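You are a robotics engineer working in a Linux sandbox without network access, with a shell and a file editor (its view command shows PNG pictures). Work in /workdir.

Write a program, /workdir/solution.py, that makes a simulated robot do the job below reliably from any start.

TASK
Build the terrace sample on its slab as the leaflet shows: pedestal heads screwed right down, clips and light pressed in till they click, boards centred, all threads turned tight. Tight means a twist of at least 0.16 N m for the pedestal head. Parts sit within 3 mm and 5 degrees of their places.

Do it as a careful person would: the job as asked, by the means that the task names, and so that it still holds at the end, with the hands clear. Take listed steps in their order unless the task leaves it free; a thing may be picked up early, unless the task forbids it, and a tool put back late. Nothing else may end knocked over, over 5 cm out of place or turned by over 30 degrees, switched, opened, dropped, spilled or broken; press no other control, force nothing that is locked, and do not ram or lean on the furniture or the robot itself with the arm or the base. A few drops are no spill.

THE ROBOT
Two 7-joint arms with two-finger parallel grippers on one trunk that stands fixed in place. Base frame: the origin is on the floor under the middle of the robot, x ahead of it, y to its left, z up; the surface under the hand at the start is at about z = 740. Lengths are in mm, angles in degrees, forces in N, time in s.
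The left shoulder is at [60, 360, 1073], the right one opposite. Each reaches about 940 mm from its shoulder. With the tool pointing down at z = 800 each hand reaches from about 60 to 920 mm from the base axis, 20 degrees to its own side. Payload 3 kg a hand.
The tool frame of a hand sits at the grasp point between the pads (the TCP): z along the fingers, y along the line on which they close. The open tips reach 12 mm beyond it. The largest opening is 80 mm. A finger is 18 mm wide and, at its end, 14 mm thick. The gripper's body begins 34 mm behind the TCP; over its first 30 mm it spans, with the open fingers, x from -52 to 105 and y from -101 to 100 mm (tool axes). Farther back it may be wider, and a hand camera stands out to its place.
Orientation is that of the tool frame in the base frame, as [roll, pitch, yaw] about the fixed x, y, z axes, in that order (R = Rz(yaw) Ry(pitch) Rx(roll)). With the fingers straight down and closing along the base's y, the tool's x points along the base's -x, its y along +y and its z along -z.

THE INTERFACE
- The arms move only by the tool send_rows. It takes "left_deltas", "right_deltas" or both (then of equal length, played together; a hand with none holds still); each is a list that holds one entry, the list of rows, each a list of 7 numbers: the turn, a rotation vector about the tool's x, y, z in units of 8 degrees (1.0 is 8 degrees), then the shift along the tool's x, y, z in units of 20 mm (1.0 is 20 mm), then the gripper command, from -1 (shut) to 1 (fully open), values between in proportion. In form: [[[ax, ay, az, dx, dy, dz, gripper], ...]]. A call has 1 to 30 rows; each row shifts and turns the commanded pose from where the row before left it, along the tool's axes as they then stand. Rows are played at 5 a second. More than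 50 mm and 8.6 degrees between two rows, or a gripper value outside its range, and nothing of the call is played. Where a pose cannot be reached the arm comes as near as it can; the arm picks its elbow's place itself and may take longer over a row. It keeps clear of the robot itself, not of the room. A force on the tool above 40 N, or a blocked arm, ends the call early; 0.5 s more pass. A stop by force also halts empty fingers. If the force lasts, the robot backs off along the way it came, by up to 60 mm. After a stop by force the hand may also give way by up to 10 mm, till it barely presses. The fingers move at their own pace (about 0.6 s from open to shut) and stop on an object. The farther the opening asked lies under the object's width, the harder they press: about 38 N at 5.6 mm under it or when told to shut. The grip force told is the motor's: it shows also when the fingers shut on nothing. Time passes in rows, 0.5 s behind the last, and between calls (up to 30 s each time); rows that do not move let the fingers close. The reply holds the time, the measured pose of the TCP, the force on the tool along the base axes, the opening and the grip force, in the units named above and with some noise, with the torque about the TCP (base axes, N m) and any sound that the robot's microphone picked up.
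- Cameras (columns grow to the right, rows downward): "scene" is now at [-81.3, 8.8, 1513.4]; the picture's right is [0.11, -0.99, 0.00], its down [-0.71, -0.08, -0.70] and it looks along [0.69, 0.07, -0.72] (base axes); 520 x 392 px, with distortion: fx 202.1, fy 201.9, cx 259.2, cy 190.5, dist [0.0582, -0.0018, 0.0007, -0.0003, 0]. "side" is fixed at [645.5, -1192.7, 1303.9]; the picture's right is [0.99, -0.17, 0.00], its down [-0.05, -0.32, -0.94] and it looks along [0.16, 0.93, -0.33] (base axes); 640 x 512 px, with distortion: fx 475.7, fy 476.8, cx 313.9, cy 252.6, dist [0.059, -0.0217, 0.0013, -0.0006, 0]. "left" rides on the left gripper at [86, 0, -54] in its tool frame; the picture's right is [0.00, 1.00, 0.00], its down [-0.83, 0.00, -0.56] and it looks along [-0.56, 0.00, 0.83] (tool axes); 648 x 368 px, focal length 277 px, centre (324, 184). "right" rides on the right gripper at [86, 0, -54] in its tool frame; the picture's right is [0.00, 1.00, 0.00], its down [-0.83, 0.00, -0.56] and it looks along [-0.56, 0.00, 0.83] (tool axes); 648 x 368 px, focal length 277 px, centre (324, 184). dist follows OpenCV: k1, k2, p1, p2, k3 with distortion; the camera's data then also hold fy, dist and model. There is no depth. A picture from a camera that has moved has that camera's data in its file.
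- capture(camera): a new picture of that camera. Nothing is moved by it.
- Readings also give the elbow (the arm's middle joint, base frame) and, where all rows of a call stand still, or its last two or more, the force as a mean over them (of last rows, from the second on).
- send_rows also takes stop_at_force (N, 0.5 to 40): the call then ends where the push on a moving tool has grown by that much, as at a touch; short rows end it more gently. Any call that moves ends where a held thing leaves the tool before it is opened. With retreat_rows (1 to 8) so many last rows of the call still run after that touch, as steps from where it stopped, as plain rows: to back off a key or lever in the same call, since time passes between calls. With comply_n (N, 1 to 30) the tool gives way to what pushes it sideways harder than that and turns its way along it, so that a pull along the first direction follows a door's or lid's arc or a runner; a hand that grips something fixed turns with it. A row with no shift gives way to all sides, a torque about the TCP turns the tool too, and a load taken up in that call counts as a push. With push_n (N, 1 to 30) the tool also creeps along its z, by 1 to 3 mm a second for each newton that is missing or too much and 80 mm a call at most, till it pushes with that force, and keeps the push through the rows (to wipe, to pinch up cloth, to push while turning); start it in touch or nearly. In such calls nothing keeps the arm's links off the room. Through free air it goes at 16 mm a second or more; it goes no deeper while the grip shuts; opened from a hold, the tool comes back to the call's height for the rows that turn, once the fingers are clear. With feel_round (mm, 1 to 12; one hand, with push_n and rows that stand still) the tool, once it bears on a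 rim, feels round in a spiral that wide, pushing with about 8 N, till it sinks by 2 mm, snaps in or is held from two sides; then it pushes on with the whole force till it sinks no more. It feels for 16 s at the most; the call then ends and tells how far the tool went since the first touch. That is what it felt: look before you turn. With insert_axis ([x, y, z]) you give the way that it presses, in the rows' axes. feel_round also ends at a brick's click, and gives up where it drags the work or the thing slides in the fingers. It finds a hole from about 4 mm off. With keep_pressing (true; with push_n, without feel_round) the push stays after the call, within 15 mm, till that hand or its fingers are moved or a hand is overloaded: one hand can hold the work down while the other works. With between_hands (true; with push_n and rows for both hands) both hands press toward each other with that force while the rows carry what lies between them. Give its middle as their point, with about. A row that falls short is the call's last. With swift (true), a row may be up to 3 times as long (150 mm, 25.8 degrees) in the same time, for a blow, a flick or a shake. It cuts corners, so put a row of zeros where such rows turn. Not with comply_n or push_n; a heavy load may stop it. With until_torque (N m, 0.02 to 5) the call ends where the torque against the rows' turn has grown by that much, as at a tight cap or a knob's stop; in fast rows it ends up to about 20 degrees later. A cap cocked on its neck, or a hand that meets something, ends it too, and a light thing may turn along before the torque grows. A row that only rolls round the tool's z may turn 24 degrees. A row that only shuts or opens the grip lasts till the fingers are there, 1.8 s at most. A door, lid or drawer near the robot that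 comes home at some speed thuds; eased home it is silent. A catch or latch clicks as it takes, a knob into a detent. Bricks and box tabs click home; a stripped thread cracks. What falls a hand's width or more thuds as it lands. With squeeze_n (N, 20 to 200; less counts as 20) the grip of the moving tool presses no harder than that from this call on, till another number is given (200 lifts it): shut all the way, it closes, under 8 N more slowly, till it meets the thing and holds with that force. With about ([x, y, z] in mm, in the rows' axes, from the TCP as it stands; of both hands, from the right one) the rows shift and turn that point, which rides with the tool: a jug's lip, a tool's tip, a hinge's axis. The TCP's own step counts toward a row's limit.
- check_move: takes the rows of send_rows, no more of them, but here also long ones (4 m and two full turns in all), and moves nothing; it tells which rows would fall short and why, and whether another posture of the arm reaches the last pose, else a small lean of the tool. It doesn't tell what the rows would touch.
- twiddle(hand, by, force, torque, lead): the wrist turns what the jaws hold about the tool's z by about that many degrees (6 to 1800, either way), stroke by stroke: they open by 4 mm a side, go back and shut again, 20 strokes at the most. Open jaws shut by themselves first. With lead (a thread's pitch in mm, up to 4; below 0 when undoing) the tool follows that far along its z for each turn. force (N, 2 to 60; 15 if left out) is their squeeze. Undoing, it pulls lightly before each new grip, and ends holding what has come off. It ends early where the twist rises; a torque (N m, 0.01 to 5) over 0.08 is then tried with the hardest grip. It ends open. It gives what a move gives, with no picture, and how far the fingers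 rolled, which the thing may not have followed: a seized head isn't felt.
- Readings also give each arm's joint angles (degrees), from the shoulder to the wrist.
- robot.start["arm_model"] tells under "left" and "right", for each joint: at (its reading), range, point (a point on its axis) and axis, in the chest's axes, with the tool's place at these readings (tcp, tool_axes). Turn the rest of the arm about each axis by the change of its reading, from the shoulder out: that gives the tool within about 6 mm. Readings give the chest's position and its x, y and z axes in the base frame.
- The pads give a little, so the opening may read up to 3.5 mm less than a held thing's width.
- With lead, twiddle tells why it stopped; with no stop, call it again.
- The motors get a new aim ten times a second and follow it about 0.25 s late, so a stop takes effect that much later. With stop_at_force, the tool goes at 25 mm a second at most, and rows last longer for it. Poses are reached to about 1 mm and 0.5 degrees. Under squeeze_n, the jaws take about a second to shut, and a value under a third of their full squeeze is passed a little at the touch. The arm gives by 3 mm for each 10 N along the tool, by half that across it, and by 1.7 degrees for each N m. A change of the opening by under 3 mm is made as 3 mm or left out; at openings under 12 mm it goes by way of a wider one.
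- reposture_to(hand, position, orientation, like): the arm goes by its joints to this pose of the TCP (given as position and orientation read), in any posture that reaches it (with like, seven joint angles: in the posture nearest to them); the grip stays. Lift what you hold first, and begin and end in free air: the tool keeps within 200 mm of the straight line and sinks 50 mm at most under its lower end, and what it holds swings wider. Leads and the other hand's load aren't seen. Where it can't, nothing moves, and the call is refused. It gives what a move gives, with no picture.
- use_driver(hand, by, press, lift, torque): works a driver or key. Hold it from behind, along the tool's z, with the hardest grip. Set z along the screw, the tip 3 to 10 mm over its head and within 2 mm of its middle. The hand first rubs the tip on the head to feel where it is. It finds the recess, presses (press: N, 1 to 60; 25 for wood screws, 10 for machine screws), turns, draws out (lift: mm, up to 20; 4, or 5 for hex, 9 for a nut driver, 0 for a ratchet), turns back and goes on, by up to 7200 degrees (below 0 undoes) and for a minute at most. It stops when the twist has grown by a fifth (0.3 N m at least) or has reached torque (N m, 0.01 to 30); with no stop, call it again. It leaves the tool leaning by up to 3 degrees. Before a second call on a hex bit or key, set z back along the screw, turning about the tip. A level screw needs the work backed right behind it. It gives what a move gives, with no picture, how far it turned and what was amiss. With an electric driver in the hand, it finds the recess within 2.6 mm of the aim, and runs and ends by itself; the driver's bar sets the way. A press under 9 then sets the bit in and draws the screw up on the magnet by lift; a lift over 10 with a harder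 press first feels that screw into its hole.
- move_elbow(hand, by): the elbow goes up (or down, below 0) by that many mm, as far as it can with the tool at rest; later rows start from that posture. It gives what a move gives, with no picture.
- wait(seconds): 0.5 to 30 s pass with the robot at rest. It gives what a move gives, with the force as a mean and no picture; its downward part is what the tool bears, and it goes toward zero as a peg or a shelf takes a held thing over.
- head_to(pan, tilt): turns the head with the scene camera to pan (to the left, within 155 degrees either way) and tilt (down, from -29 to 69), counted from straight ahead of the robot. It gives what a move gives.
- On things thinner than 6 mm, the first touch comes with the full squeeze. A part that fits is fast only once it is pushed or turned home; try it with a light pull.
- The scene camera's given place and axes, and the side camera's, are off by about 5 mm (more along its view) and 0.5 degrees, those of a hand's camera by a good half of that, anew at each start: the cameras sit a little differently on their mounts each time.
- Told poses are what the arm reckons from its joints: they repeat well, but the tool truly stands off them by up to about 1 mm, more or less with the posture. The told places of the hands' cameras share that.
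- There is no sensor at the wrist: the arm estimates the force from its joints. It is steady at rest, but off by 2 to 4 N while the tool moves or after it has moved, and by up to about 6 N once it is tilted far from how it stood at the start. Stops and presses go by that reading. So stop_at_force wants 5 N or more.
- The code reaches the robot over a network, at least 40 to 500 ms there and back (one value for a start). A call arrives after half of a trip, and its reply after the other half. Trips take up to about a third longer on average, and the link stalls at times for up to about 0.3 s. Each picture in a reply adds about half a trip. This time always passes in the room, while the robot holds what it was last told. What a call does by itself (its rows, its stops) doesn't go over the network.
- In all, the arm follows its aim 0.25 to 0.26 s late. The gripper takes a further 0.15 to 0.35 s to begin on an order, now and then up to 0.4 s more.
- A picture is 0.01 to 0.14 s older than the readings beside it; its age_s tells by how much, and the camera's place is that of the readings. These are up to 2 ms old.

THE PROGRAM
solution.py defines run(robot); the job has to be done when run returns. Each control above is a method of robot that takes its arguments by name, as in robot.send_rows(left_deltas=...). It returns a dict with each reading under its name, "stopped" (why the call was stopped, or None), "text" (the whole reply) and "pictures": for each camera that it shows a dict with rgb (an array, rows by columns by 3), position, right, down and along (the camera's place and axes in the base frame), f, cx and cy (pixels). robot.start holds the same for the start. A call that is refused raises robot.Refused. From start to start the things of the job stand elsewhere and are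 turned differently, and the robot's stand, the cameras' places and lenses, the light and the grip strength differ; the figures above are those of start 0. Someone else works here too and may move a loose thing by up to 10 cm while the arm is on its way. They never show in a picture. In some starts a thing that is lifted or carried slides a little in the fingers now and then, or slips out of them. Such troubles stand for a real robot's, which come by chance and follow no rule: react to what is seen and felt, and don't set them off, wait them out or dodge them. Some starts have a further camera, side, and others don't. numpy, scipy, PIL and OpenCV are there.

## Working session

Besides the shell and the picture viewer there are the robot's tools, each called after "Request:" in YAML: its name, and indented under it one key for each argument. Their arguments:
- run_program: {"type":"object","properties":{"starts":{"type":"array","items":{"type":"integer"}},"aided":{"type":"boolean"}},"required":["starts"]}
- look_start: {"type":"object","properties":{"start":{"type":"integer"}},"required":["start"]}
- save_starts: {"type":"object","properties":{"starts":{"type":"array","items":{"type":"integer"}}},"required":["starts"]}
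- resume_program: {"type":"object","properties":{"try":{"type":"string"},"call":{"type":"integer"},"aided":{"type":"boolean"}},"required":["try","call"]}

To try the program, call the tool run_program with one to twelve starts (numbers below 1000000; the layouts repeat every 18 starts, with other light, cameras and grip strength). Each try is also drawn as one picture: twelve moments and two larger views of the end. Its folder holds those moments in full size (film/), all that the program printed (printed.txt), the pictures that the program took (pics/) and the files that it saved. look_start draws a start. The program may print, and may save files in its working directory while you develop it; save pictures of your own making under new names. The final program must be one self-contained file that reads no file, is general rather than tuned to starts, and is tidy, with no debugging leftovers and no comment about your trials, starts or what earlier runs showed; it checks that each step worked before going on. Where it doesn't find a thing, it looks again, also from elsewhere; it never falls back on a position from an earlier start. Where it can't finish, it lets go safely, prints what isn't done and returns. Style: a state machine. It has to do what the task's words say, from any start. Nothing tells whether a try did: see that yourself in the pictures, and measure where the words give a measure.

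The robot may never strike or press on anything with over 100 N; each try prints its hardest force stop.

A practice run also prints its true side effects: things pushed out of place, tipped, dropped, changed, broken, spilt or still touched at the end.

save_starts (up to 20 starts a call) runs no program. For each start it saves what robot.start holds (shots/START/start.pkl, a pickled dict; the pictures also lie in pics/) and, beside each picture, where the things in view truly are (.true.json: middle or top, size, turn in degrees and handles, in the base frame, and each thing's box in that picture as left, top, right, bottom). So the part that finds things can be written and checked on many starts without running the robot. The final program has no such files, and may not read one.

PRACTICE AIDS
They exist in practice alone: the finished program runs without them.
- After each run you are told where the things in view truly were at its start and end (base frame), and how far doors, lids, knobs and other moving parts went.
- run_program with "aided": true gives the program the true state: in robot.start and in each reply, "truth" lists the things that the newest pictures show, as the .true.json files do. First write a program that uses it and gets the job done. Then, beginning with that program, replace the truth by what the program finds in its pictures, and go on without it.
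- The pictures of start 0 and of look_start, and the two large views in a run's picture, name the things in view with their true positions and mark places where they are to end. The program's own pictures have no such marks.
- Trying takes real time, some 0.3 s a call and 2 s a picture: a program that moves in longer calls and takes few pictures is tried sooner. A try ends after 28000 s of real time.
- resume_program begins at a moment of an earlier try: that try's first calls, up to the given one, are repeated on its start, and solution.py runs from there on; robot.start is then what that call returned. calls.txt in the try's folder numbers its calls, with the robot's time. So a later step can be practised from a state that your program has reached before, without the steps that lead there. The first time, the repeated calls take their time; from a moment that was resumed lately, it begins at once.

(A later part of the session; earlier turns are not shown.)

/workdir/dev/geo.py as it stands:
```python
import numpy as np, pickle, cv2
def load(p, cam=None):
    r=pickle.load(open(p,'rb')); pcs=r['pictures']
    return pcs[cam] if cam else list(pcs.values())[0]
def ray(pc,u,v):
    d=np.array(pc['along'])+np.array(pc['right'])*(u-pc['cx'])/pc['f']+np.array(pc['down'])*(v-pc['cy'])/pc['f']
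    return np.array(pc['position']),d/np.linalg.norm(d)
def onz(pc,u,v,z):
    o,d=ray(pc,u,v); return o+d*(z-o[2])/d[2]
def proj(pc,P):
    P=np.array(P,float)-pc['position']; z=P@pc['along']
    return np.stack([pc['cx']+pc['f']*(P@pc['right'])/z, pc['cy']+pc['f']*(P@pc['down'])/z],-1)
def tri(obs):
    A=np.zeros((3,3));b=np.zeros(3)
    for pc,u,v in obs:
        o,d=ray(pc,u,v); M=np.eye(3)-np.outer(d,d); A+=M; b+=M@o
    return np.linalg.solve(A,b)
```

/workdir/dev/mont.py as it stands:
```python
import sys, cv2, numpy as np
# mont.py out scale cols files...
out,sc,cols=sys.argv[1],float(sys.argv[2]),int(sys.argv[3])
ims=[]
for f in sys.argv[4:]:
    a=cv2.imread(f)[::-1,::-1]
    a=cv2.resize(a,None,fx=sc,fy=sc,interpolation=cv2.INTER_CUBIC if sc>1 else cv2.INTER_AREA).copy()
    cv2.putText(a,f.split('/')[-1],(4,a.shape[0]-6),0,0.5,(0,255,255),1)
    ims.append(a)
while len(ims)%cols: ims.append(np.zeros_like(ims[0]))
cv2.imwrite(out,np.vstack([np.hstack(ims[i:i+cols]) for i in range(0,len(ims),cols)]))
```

View /workdir/tmp/v1.png

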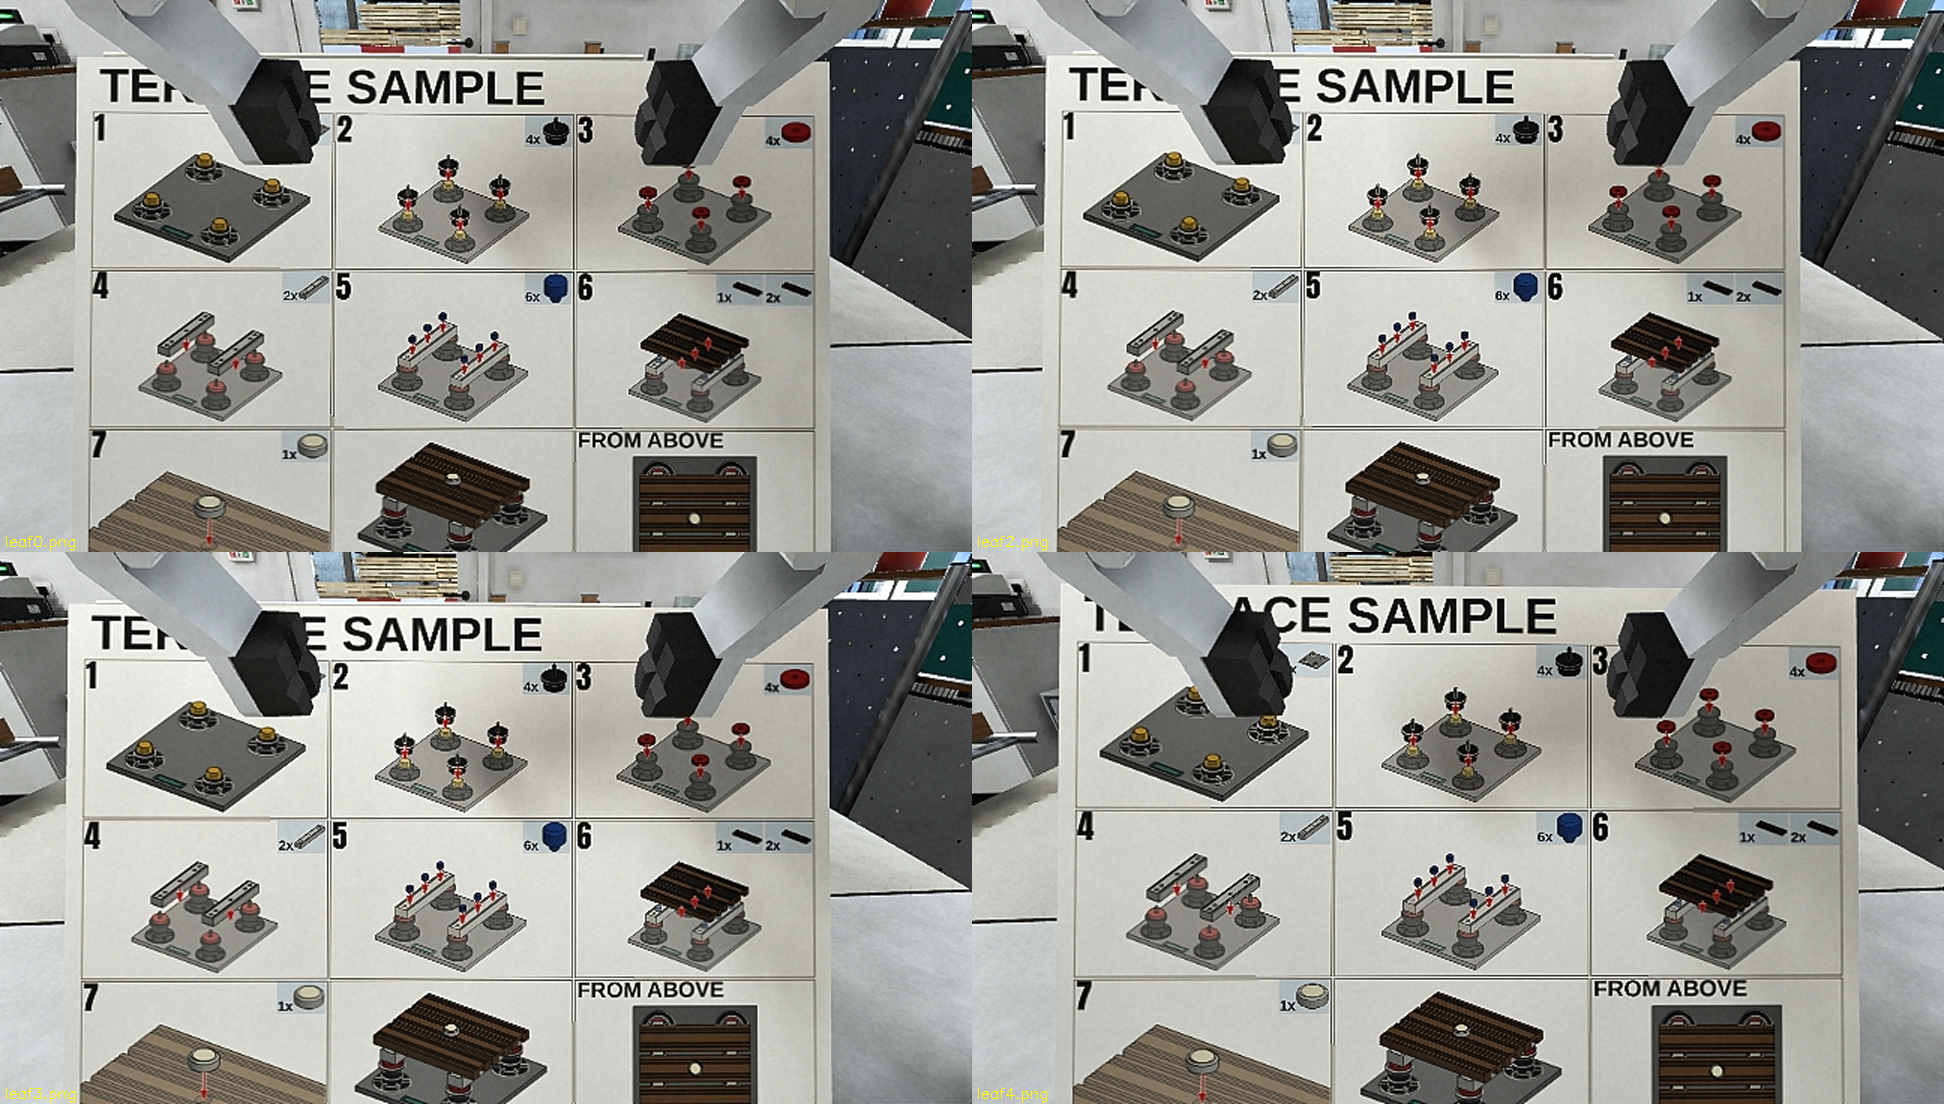

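View /workdir/tmp/v2.png

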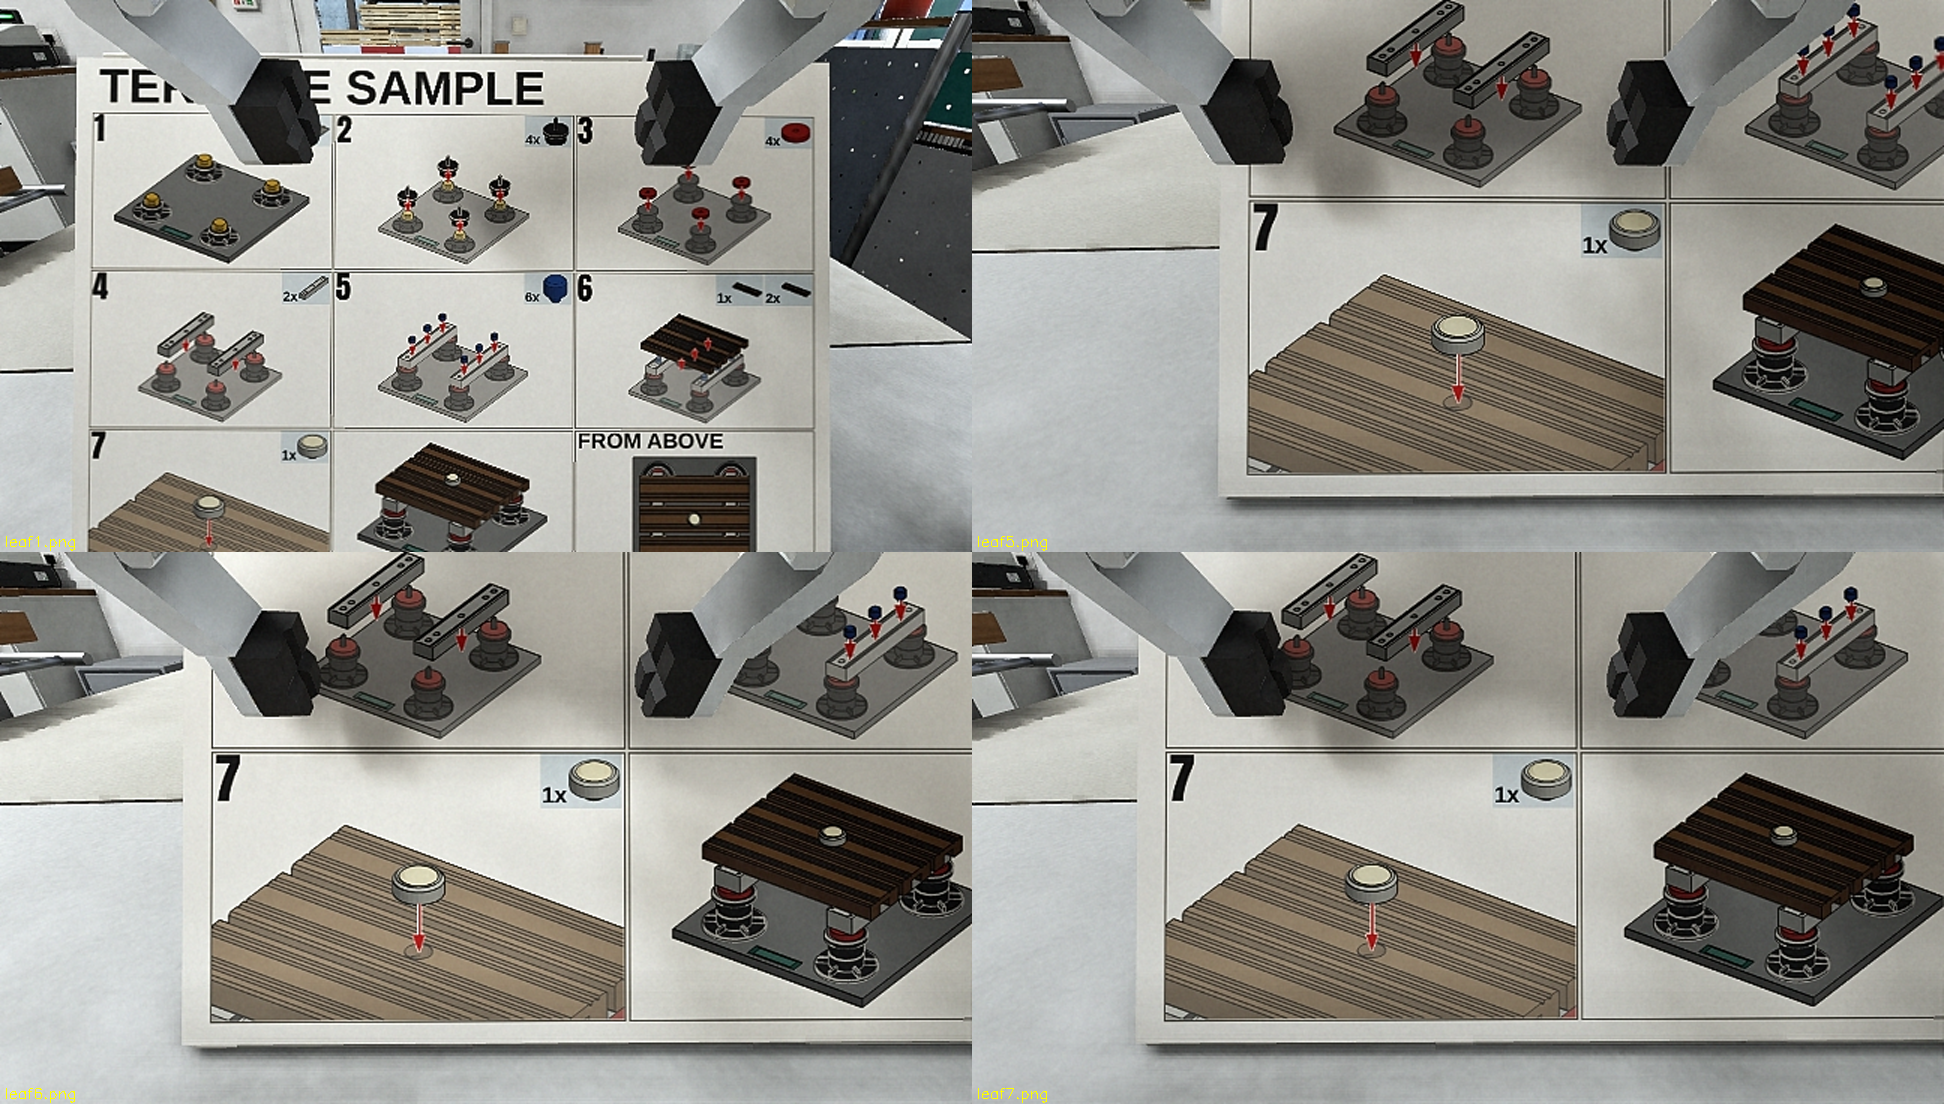

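```bash
cd /workdir/runs/003_start0; python3 ../../dev/mont.py ../../tmp/v1.png 1.5 2 joistL_a.png boardD_a.png board_end.png board_end2.png joist_end.png joistR_a.png;  python3 ../../dev/mont.py ../../tmp/v2.png 1.5 2 stud_a.png stud_b.png head_a.png head_b.png; python3 ../../dev/mont.py ../../tmp/v3.png 1.5 2 pad_a.png pad_b.png clip_a.png clip_b.png light_a.png light_b.png
```

```text
(no output)
```

View /workdir/tmp/v1.png

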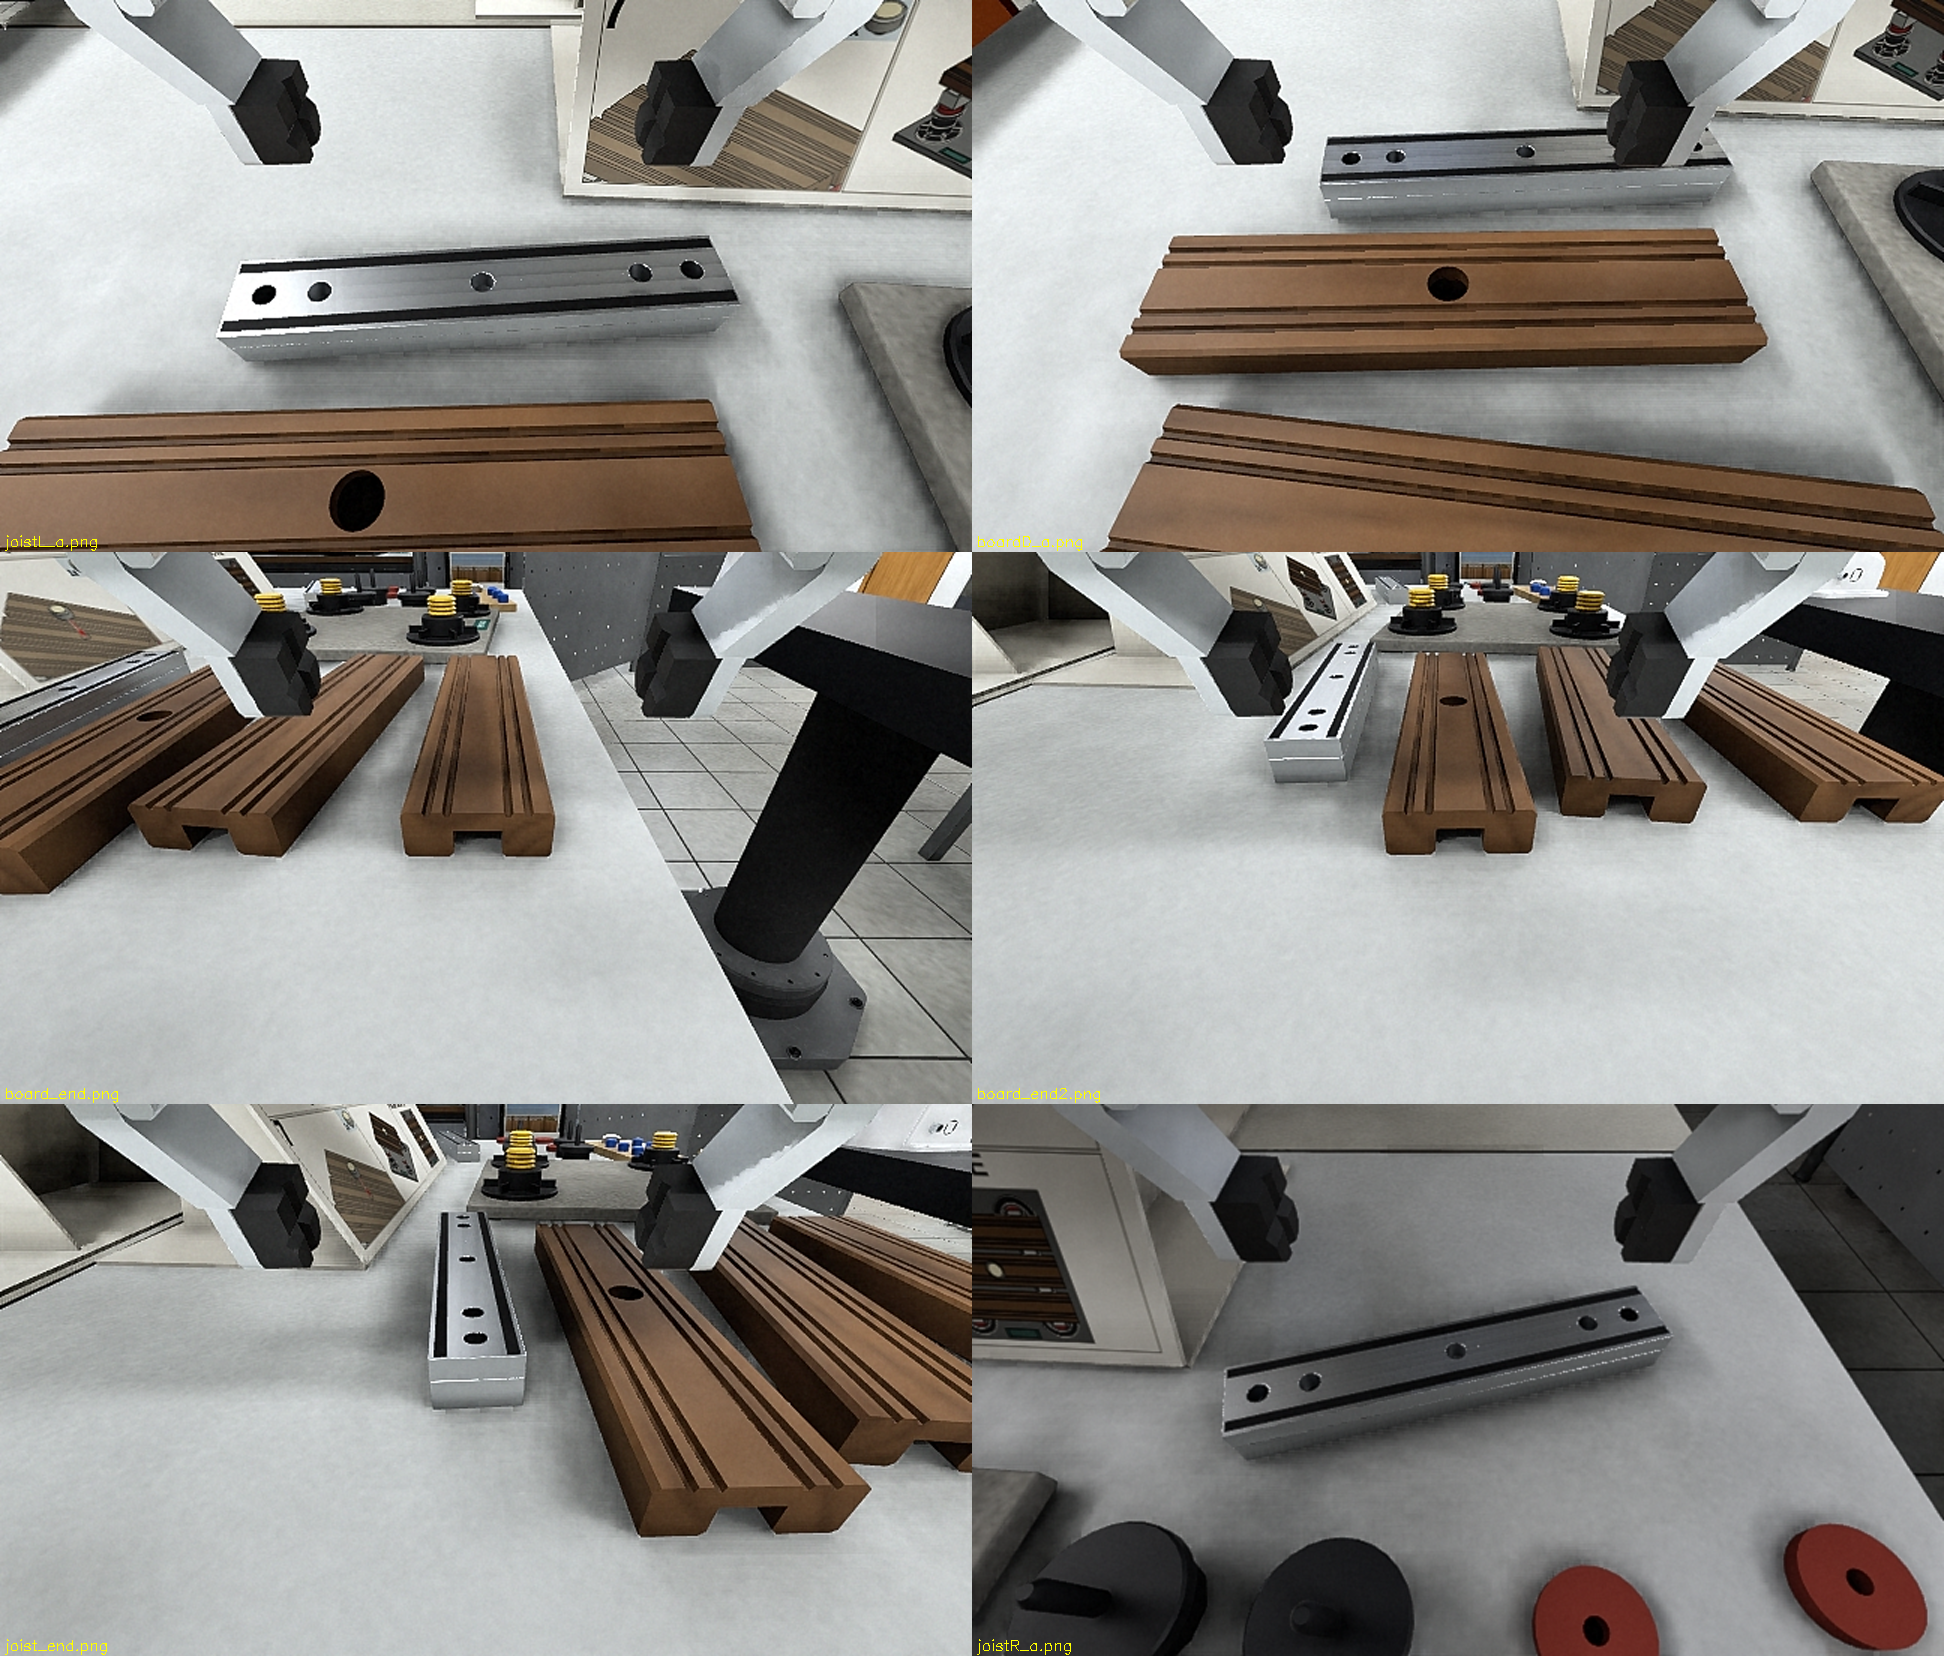

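View /workdir/tmp/v2.png

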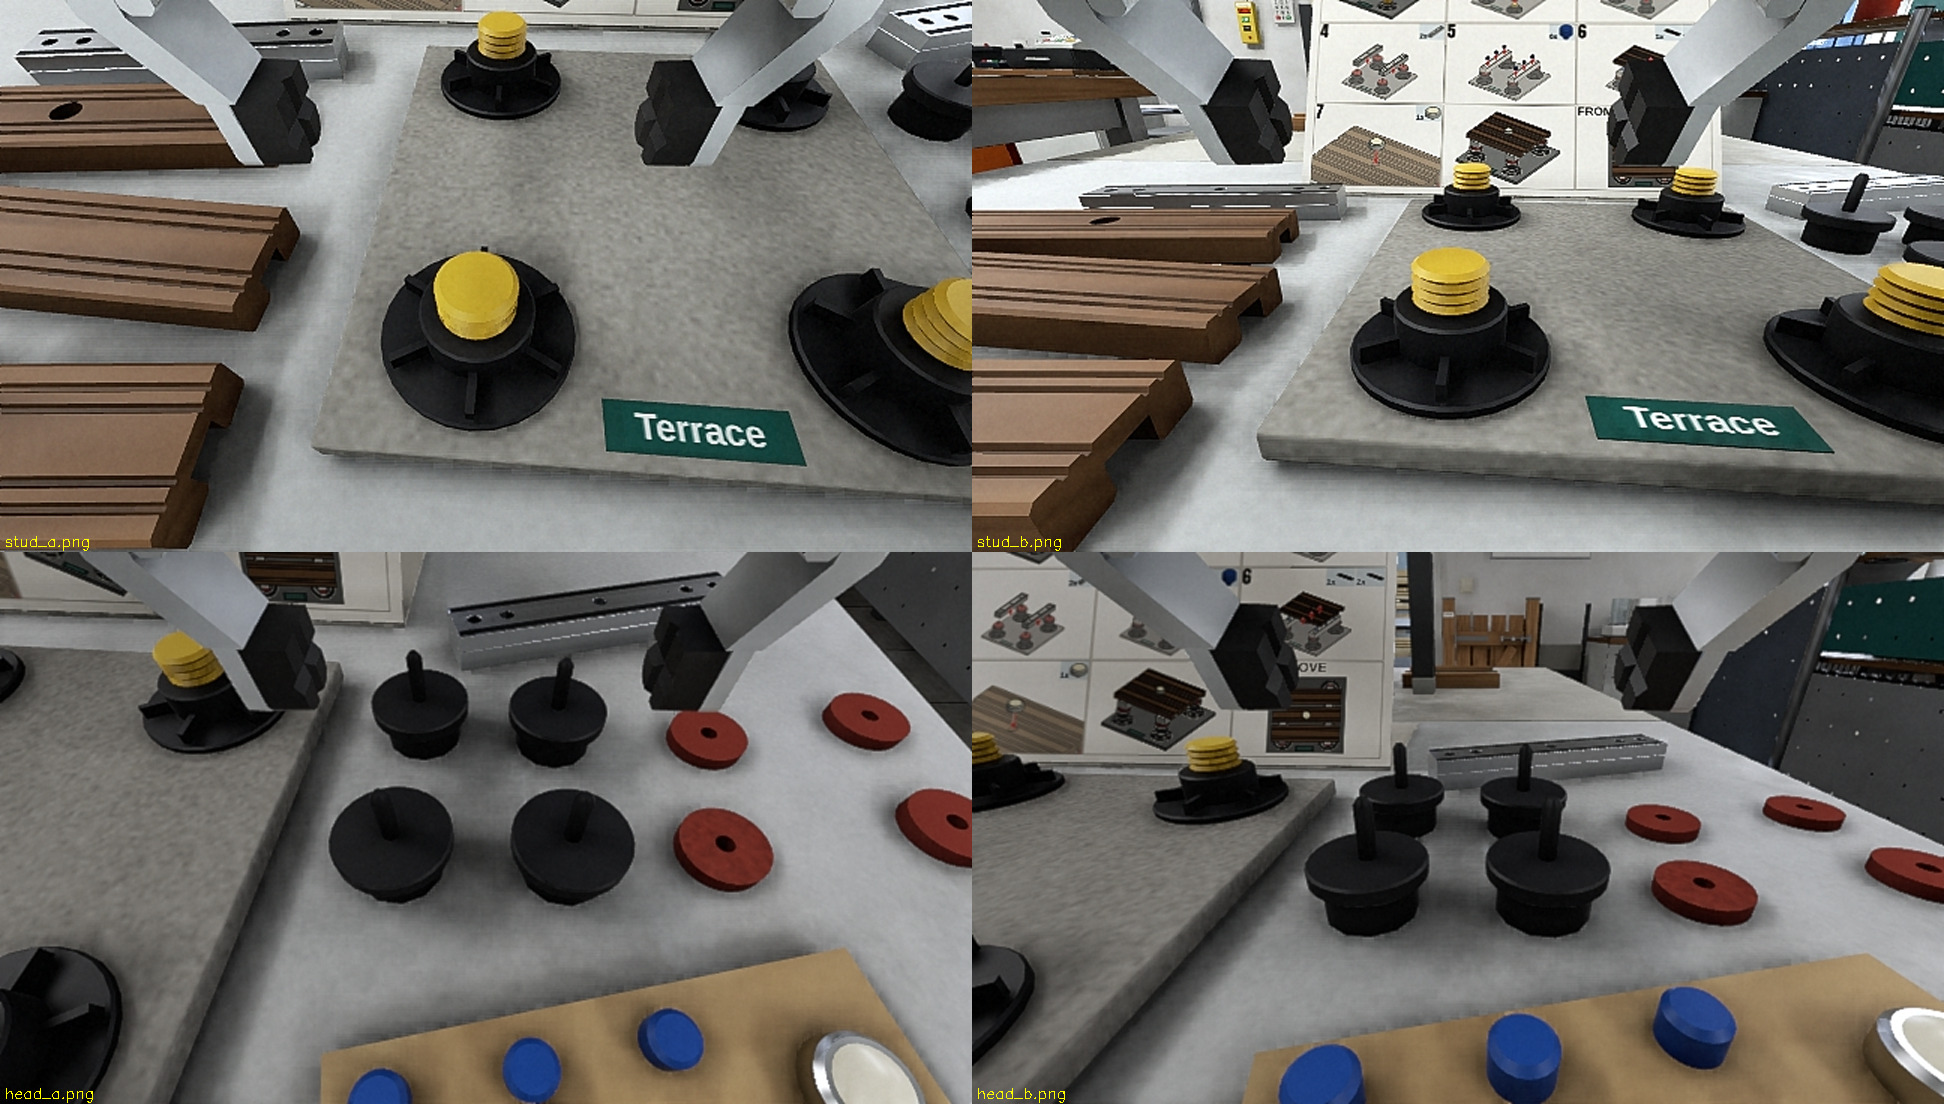

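View /workdir/tmp/v3.png

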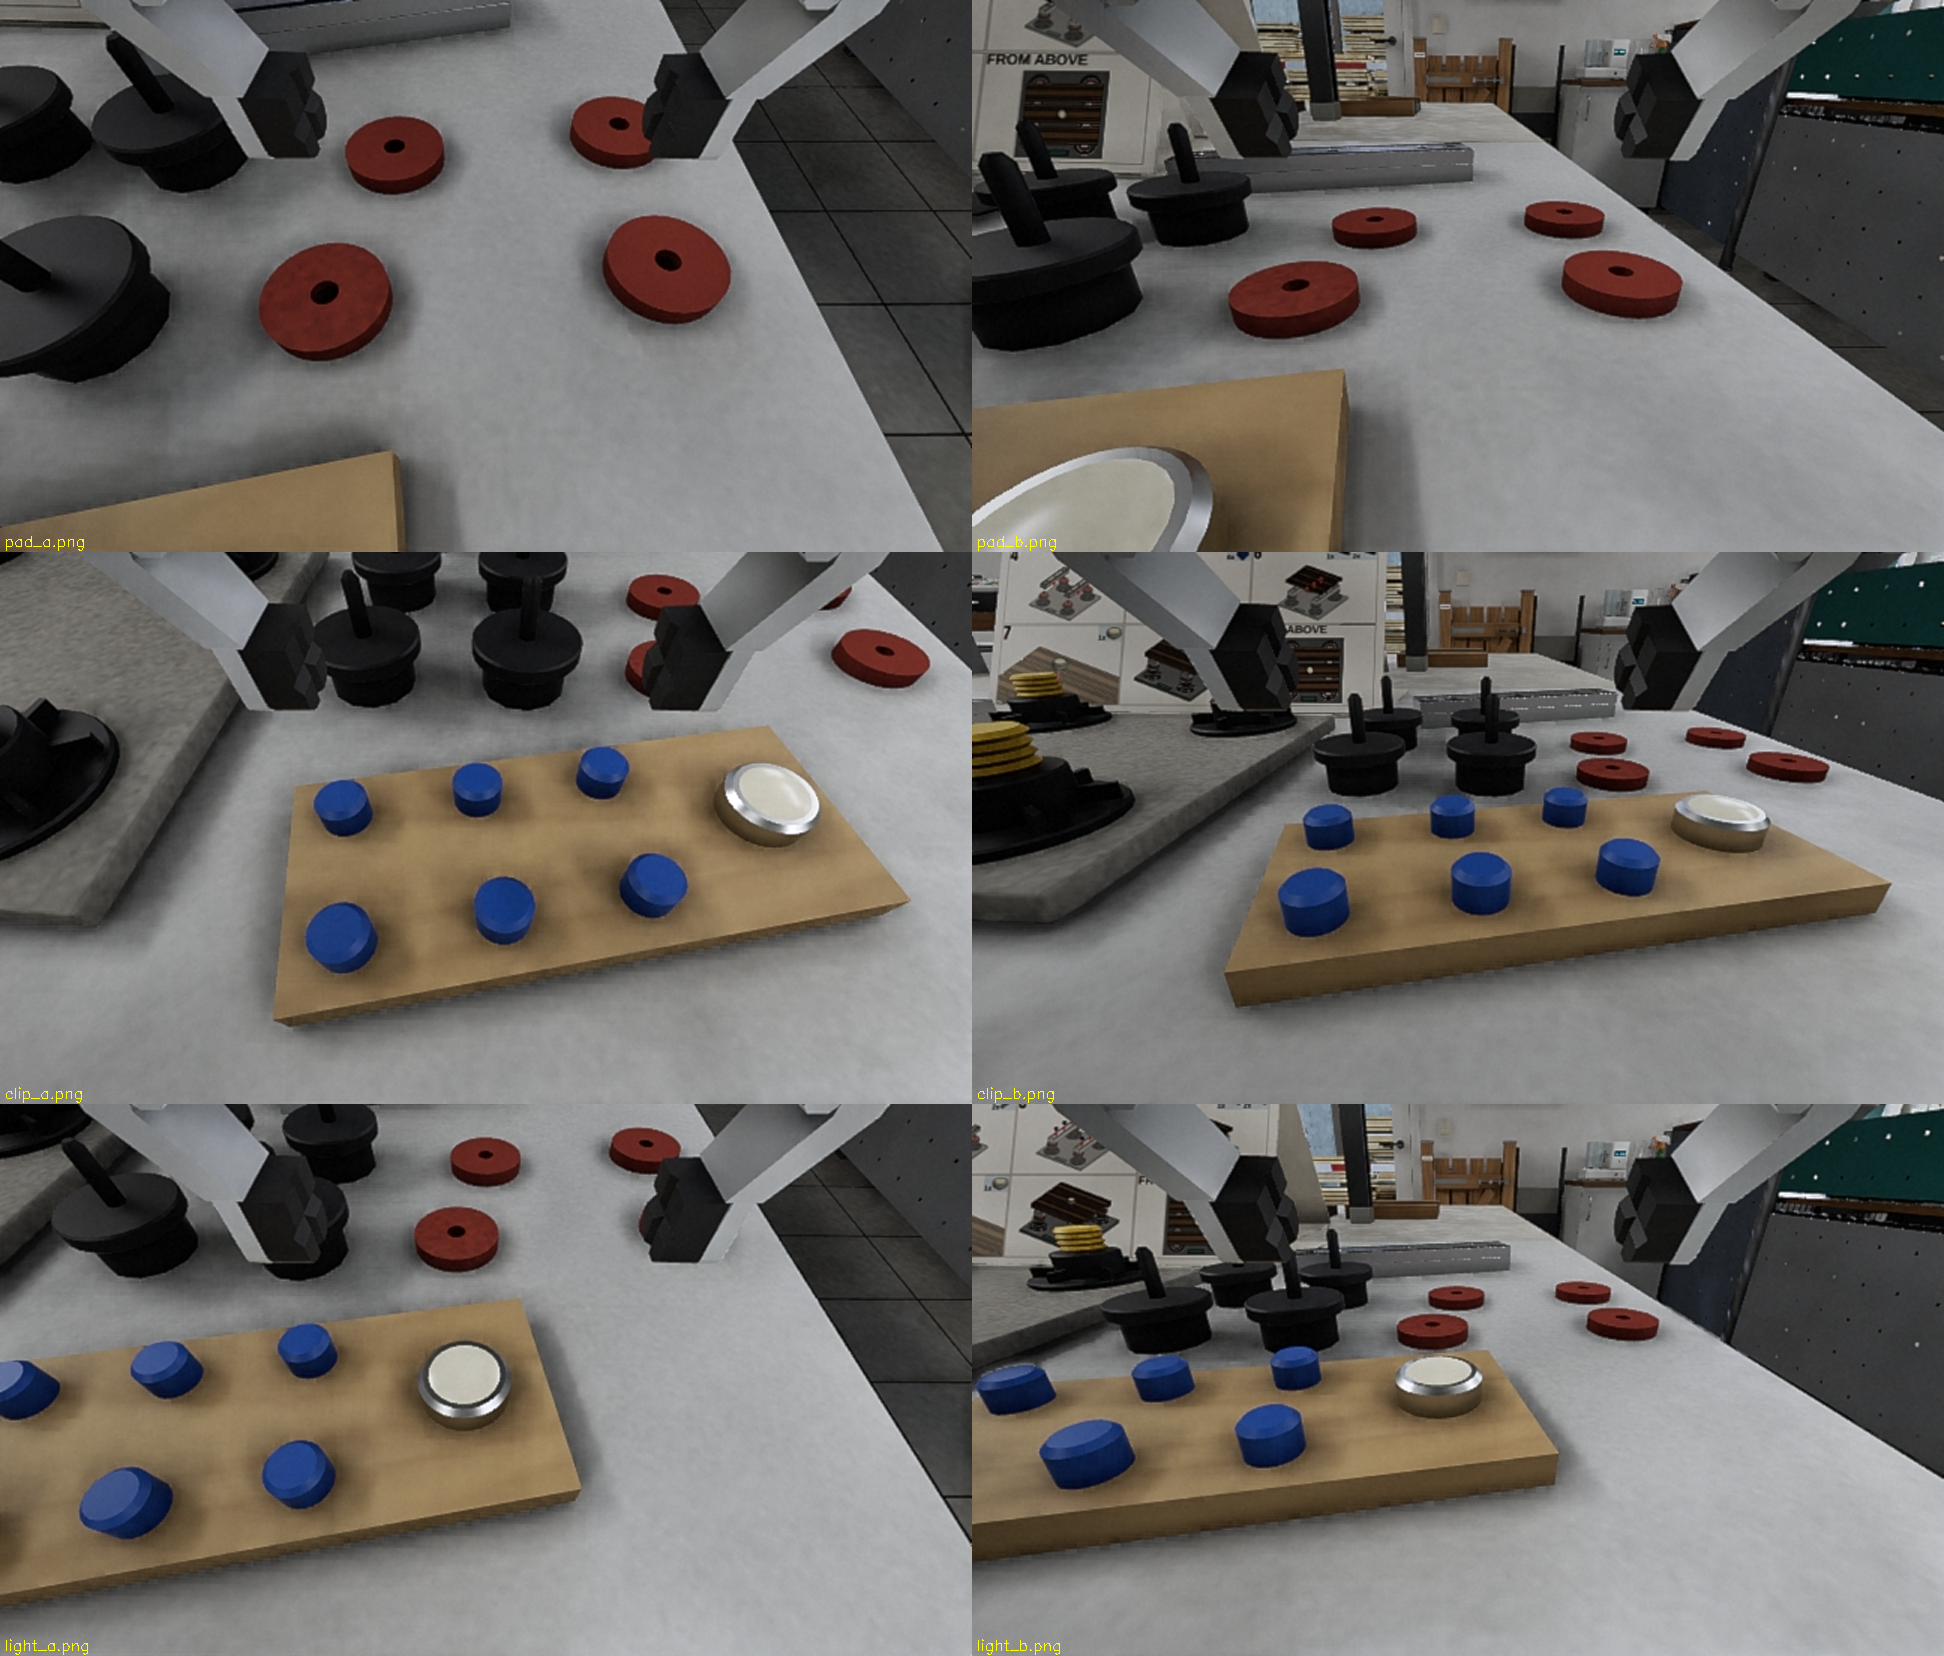

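```bash
cd /workdir && cat > tmp/m.py <<'E'
import sys; sys.path.insert(0,'dev')
from geo import *
np.set_printoptions(precision=1,suppress=True)
D='runs/003_start0/'
f=lambda x,y:(647-((x%972+.5)/1.5-.5),367-((y%552+.5)/1.5-.5))
L=lambda n: load(D+n+'.pkl')
pc=L('joistL_a'); H=[onz(pc,*f(*p),764) for p in [(263,294),(319,291),(482,282),(640,273),(692,270)]]
print('joist holes',[np.round(np.linalg.norm(h-H[2]),1) for h in H],H[2])
print('hole dia',np.linalg.norm(onz(pc,*f(470,282),764)-onz(pc,*f(495,282),764)),np.linalg.norm(onz(pc,*f(251,294),764)-onz(pc,*f(276,294),764)))
print('joist corners',[onz(pc,*f(*p),764) for p in [(241,259),(710,236),(740,303),(217,337)]])
pc=L('boardD_a'); print('board hole',onz(pc,*f(1448,284),761),np.linalg.norm(onz(pc,*f(1427,284),761)-onz(pc,*f(1470,284),761)))
a,b=L('stud_a'),L('stud_b')
s1=tri([(a,*f(476,280)),(b,*f(1450,262))]); s2=tri([(a,*f(502,22)),(b,*f(1471,167))]); print('stud',s1,s2,np.linalg.norm(s1-s2))
print('stud dia',np.linalg.norm(onz(a,*f(434,290),790)-onz(a,*f(519,290),790)))
print('collar',tri([(a,*f(475,363)),(b,*f(1450,335))]),np.linalg.norm(onz(a,*f(420,312),776)-onz(a,*f(533,312),776)))
print('slab corner',tri([(a,*f(314,445)),(b,*f(1258,432))]))
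print('base dia',np.linalg.norm(onz(a,*f(381,340),755)-onz(a,*f(577,340),755)))
a,b=L('head_a'),L('head_b')
print('pin tip',tri([(a,*f(414,652)),(b,*f(1400,744))]),tri([(a,*f(567,658)),(b,*f(1525,745))]))
print('pin base',tri([(a,*f(577,838)),(b,*f(1547,857))]))
print('plate left/right',tri([(a,*f(512,840)),(b,*f(1486,864))]),tri([(a,*f(634,843)),(b,*f(1609,866))]))
print('plate front top', tri([(a,*f(575,889)),(b,*f(1548,893))]))
a,b=L('clip_a'),L('clip_b')
for p,q in [((341,800),(1328,812)),((477,781),(1452,802)),((603,763),(1565,793)),((341,935),(1314,882)),((505,903),(1481,866)),((655,878),(1628,851)),((775,792),(1724,808))]:
    print('clip',tri([(a,*f(*p)),(b,*f(*q))]))
for p,q in [((274,1020),(1225,973)),((909,900),(1890,884)),((296,786),(1286,826))]:
    print('holder',tri([(a,*f(*p)),(b,*f(*q))]))
a,b=L('light_a'),L('light_b')
print('light',tri([(a,*f(464,1374)),(b,*f(1439,1371))]),np.linalg.norm(onz(a,*f(419,1382),762)-onz(a,*f(511,1382),762)),np.linalg.norm(onz(a,*f(429,1374),764)-onz(a,*f(500,1374),764)))
a=L('pad_a'); print('pad',onz(a,*f(324,292),748),np.linalg.norm(onz(a,*f(310,292),748)-onz(a,*f(339,292),748)))
a=L('board_end2')
def ony(pc,u,v,y):
    o,d=ray(pc,u,v); return o+d*(y-o[1])/d[1]
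for p in [(1383,815),(1536,812),(1386,853),(1532,853),(1437,828),(1484,828),(1437,848),(1433,853),(1484,848),(1488,853)]:
    print(p,ony(a,*f(*p),505))
E
python3 tmp/m.py; head -12 runs/003_start0/printed.txt
```

```text
joist holes [np.float64(87.6), np.float64(65.5), np.float64(0.0), np.float64(65.1), np.float64(86.8)] [847.2 349.1 764. ]
hole dia 10.149142194811596 10.019397105657536
joist corners [array([859. , 451.1, 764. ]), array([871. , 249.6, 764. ]), array([837.3, 248.1, 764. ]), array([822.8, 448.2, 764. ])]
board hole [767.3 388.1 761. ] 17.28534463936055
stud [631.2 147.9 788.9] [809.2 134.8 787.3] 178.49974819462622
stud dia 27.488884044208334
collar [608.4 148.  773.5] 39.64415593888566
slab corner [587.  203.8 753.7]
base dia 76.73702863870133
pin tip [ 788.6 -140.1  792.9] [ 783.6 -212.6  793.1]
pin base [ 698.7 -211.1  768. ]
plate left/right [ 700.3 -185.5  763.8] [ 699.3 -236.9  763. ]
plate front top [ 677.3 -208.   764.8]
clip [ 607.6 -141.6  763.4]
clip [ 616.2 -188.   763.6]
clip [ 625.  -234.1  763.7]
clip [ 559.8 -151.3  763.9]
clip [ 570.4 -197.   762.3]
clip [ 578.9 -243.1  762.3]
clip [ 613.4 -293.2  761.7]
holder [ 540.3 -133.3  750.8]
holder [ 577.6 -329.2  750.5]
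holder [ 625.7 -116.2  749. ]
light [ 613.8 -293.9  760.4] 30.72550710590769 23.610542433433526
pad [ 708.7 -287.5  748. ] 9.601596526807475
(1383, 815) [799.9 505.  754. ]
(1536, 812) [742.  505.  755.5]
(1386, 853) [800.6 505.  735.2]
(1532, 853) [741.3 505.  735.4]
(1437, 828) [779.6 505.  747.9]
(1484, 828) [761.3 505.  747.9]
(1437, 848) [779.8 505.  737.9]
(1433, 853) [781.5 505.  735.3]
(1484, 848) [760.9 505.  737.9]
(1488, 853) [759.2 505.  735.3]
move left [ 700   60 1000] -> [ 700.7   60.  1001.1] aerr 0.22 F [2.1 0.5 1.6] w 80.0 J [23.4, 22.2, 2.5, 106.6, -22.4, 28.9, 39.9] t 1.4
move left [1012.5   91.1 1004.4] -> [ 896.5   80.1 1002. ] aerr 0.28 F [2.6 1.3 1.8] w 80.0 J [18.6, 69.8, 4.2, 25.5, -12.5, 60.0, 20.1] t 3.5
move left [1004.4  -48.  1004.4] -> [ 896.6   79.9 1002.2] aerr 0.28 F [2.6 1.2 1.6] w 80.0 J [18.6, 69.7, 4.2, 25.6, -12.5, 60.0, 20.1] t 4.5
move left [959.1 -45.3 926.4] -> [ 896.3   79.  1001.5] aerr 0.30 F [1.4 0.4 1.4] w 80.0 J [18.7, 69.5, 4.1, 26.1, -12.4, 59.7, 20.2] t 5.5
move left [967.2  93.8 926.4] -> [897.2  79.6 999.1] aerr 0.28 F [ 0.9  0.  -0.5] w 80.0 J [19.6, 68.3, 0.4, 28.6, -8.6, 58.0, 19.2] t 6.5
move left [975.  228.6 926.4] -> [905.4 100.  989.5] aerr 0.22 F [ 1.4  0.4 -0.4] w 80.0 J [18.6, 69.3, -1.4, 28.3, -6.0, 57.1, 17.1] t 7.7
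move left [935.7 230.9 858.8] -> [935.2 229.9 859. ] aerr 0.37 F [ 2.2 -0.3  0.5] w 80.0 J [9.9, 77.0, -3.5, 33.5, 1.3, 43.4, 5.7] t 9.5
move left [927.9  96.1 858.8] -> [932.6 208.6 858.8] aerr 0.10 F [1.1 0.1 0.9] w 80.0 J [11.4, 80.9, -4.1, 26.3, 0.7, 47.0, 8.0] t 10.6
move left [919.8 -42.9 858.8] -> [931.4 202.  859. ] aerr 0.14 F [1.4 1.3 0.7] w 80.0 J [11.8, 82.4, -4.3, 23.6, 0.5, 48.1, 8.6] t 11.6
move left [700 200 950] -> [699.5 199.9 949.9] aerr 0.30 F [1.6 0.3 0.3] w 80.0 J [17.0, 26.3, -3.4, 100.4, 2.1, 53.2, 13.0] t 14.4
move left [841.6 347.  850.7] -> [841.1 347.6 851.1] aerr 0.37 F [1.4 0.1 0.2] w 80.0 J [3.5, 60.0, -4.5, 57.1, 4.1, 63.2, -0.5] t 16.5
move left [762.6 385.  847.7] -> [762.5 384.1 846.9] aerr 0.44 F [ 2.1 -0.2 -0.3] w 80.0 J [1.8, 42.5, -4.6, 89.8, 4.7, 47.6, -4.7] t 17.7
```

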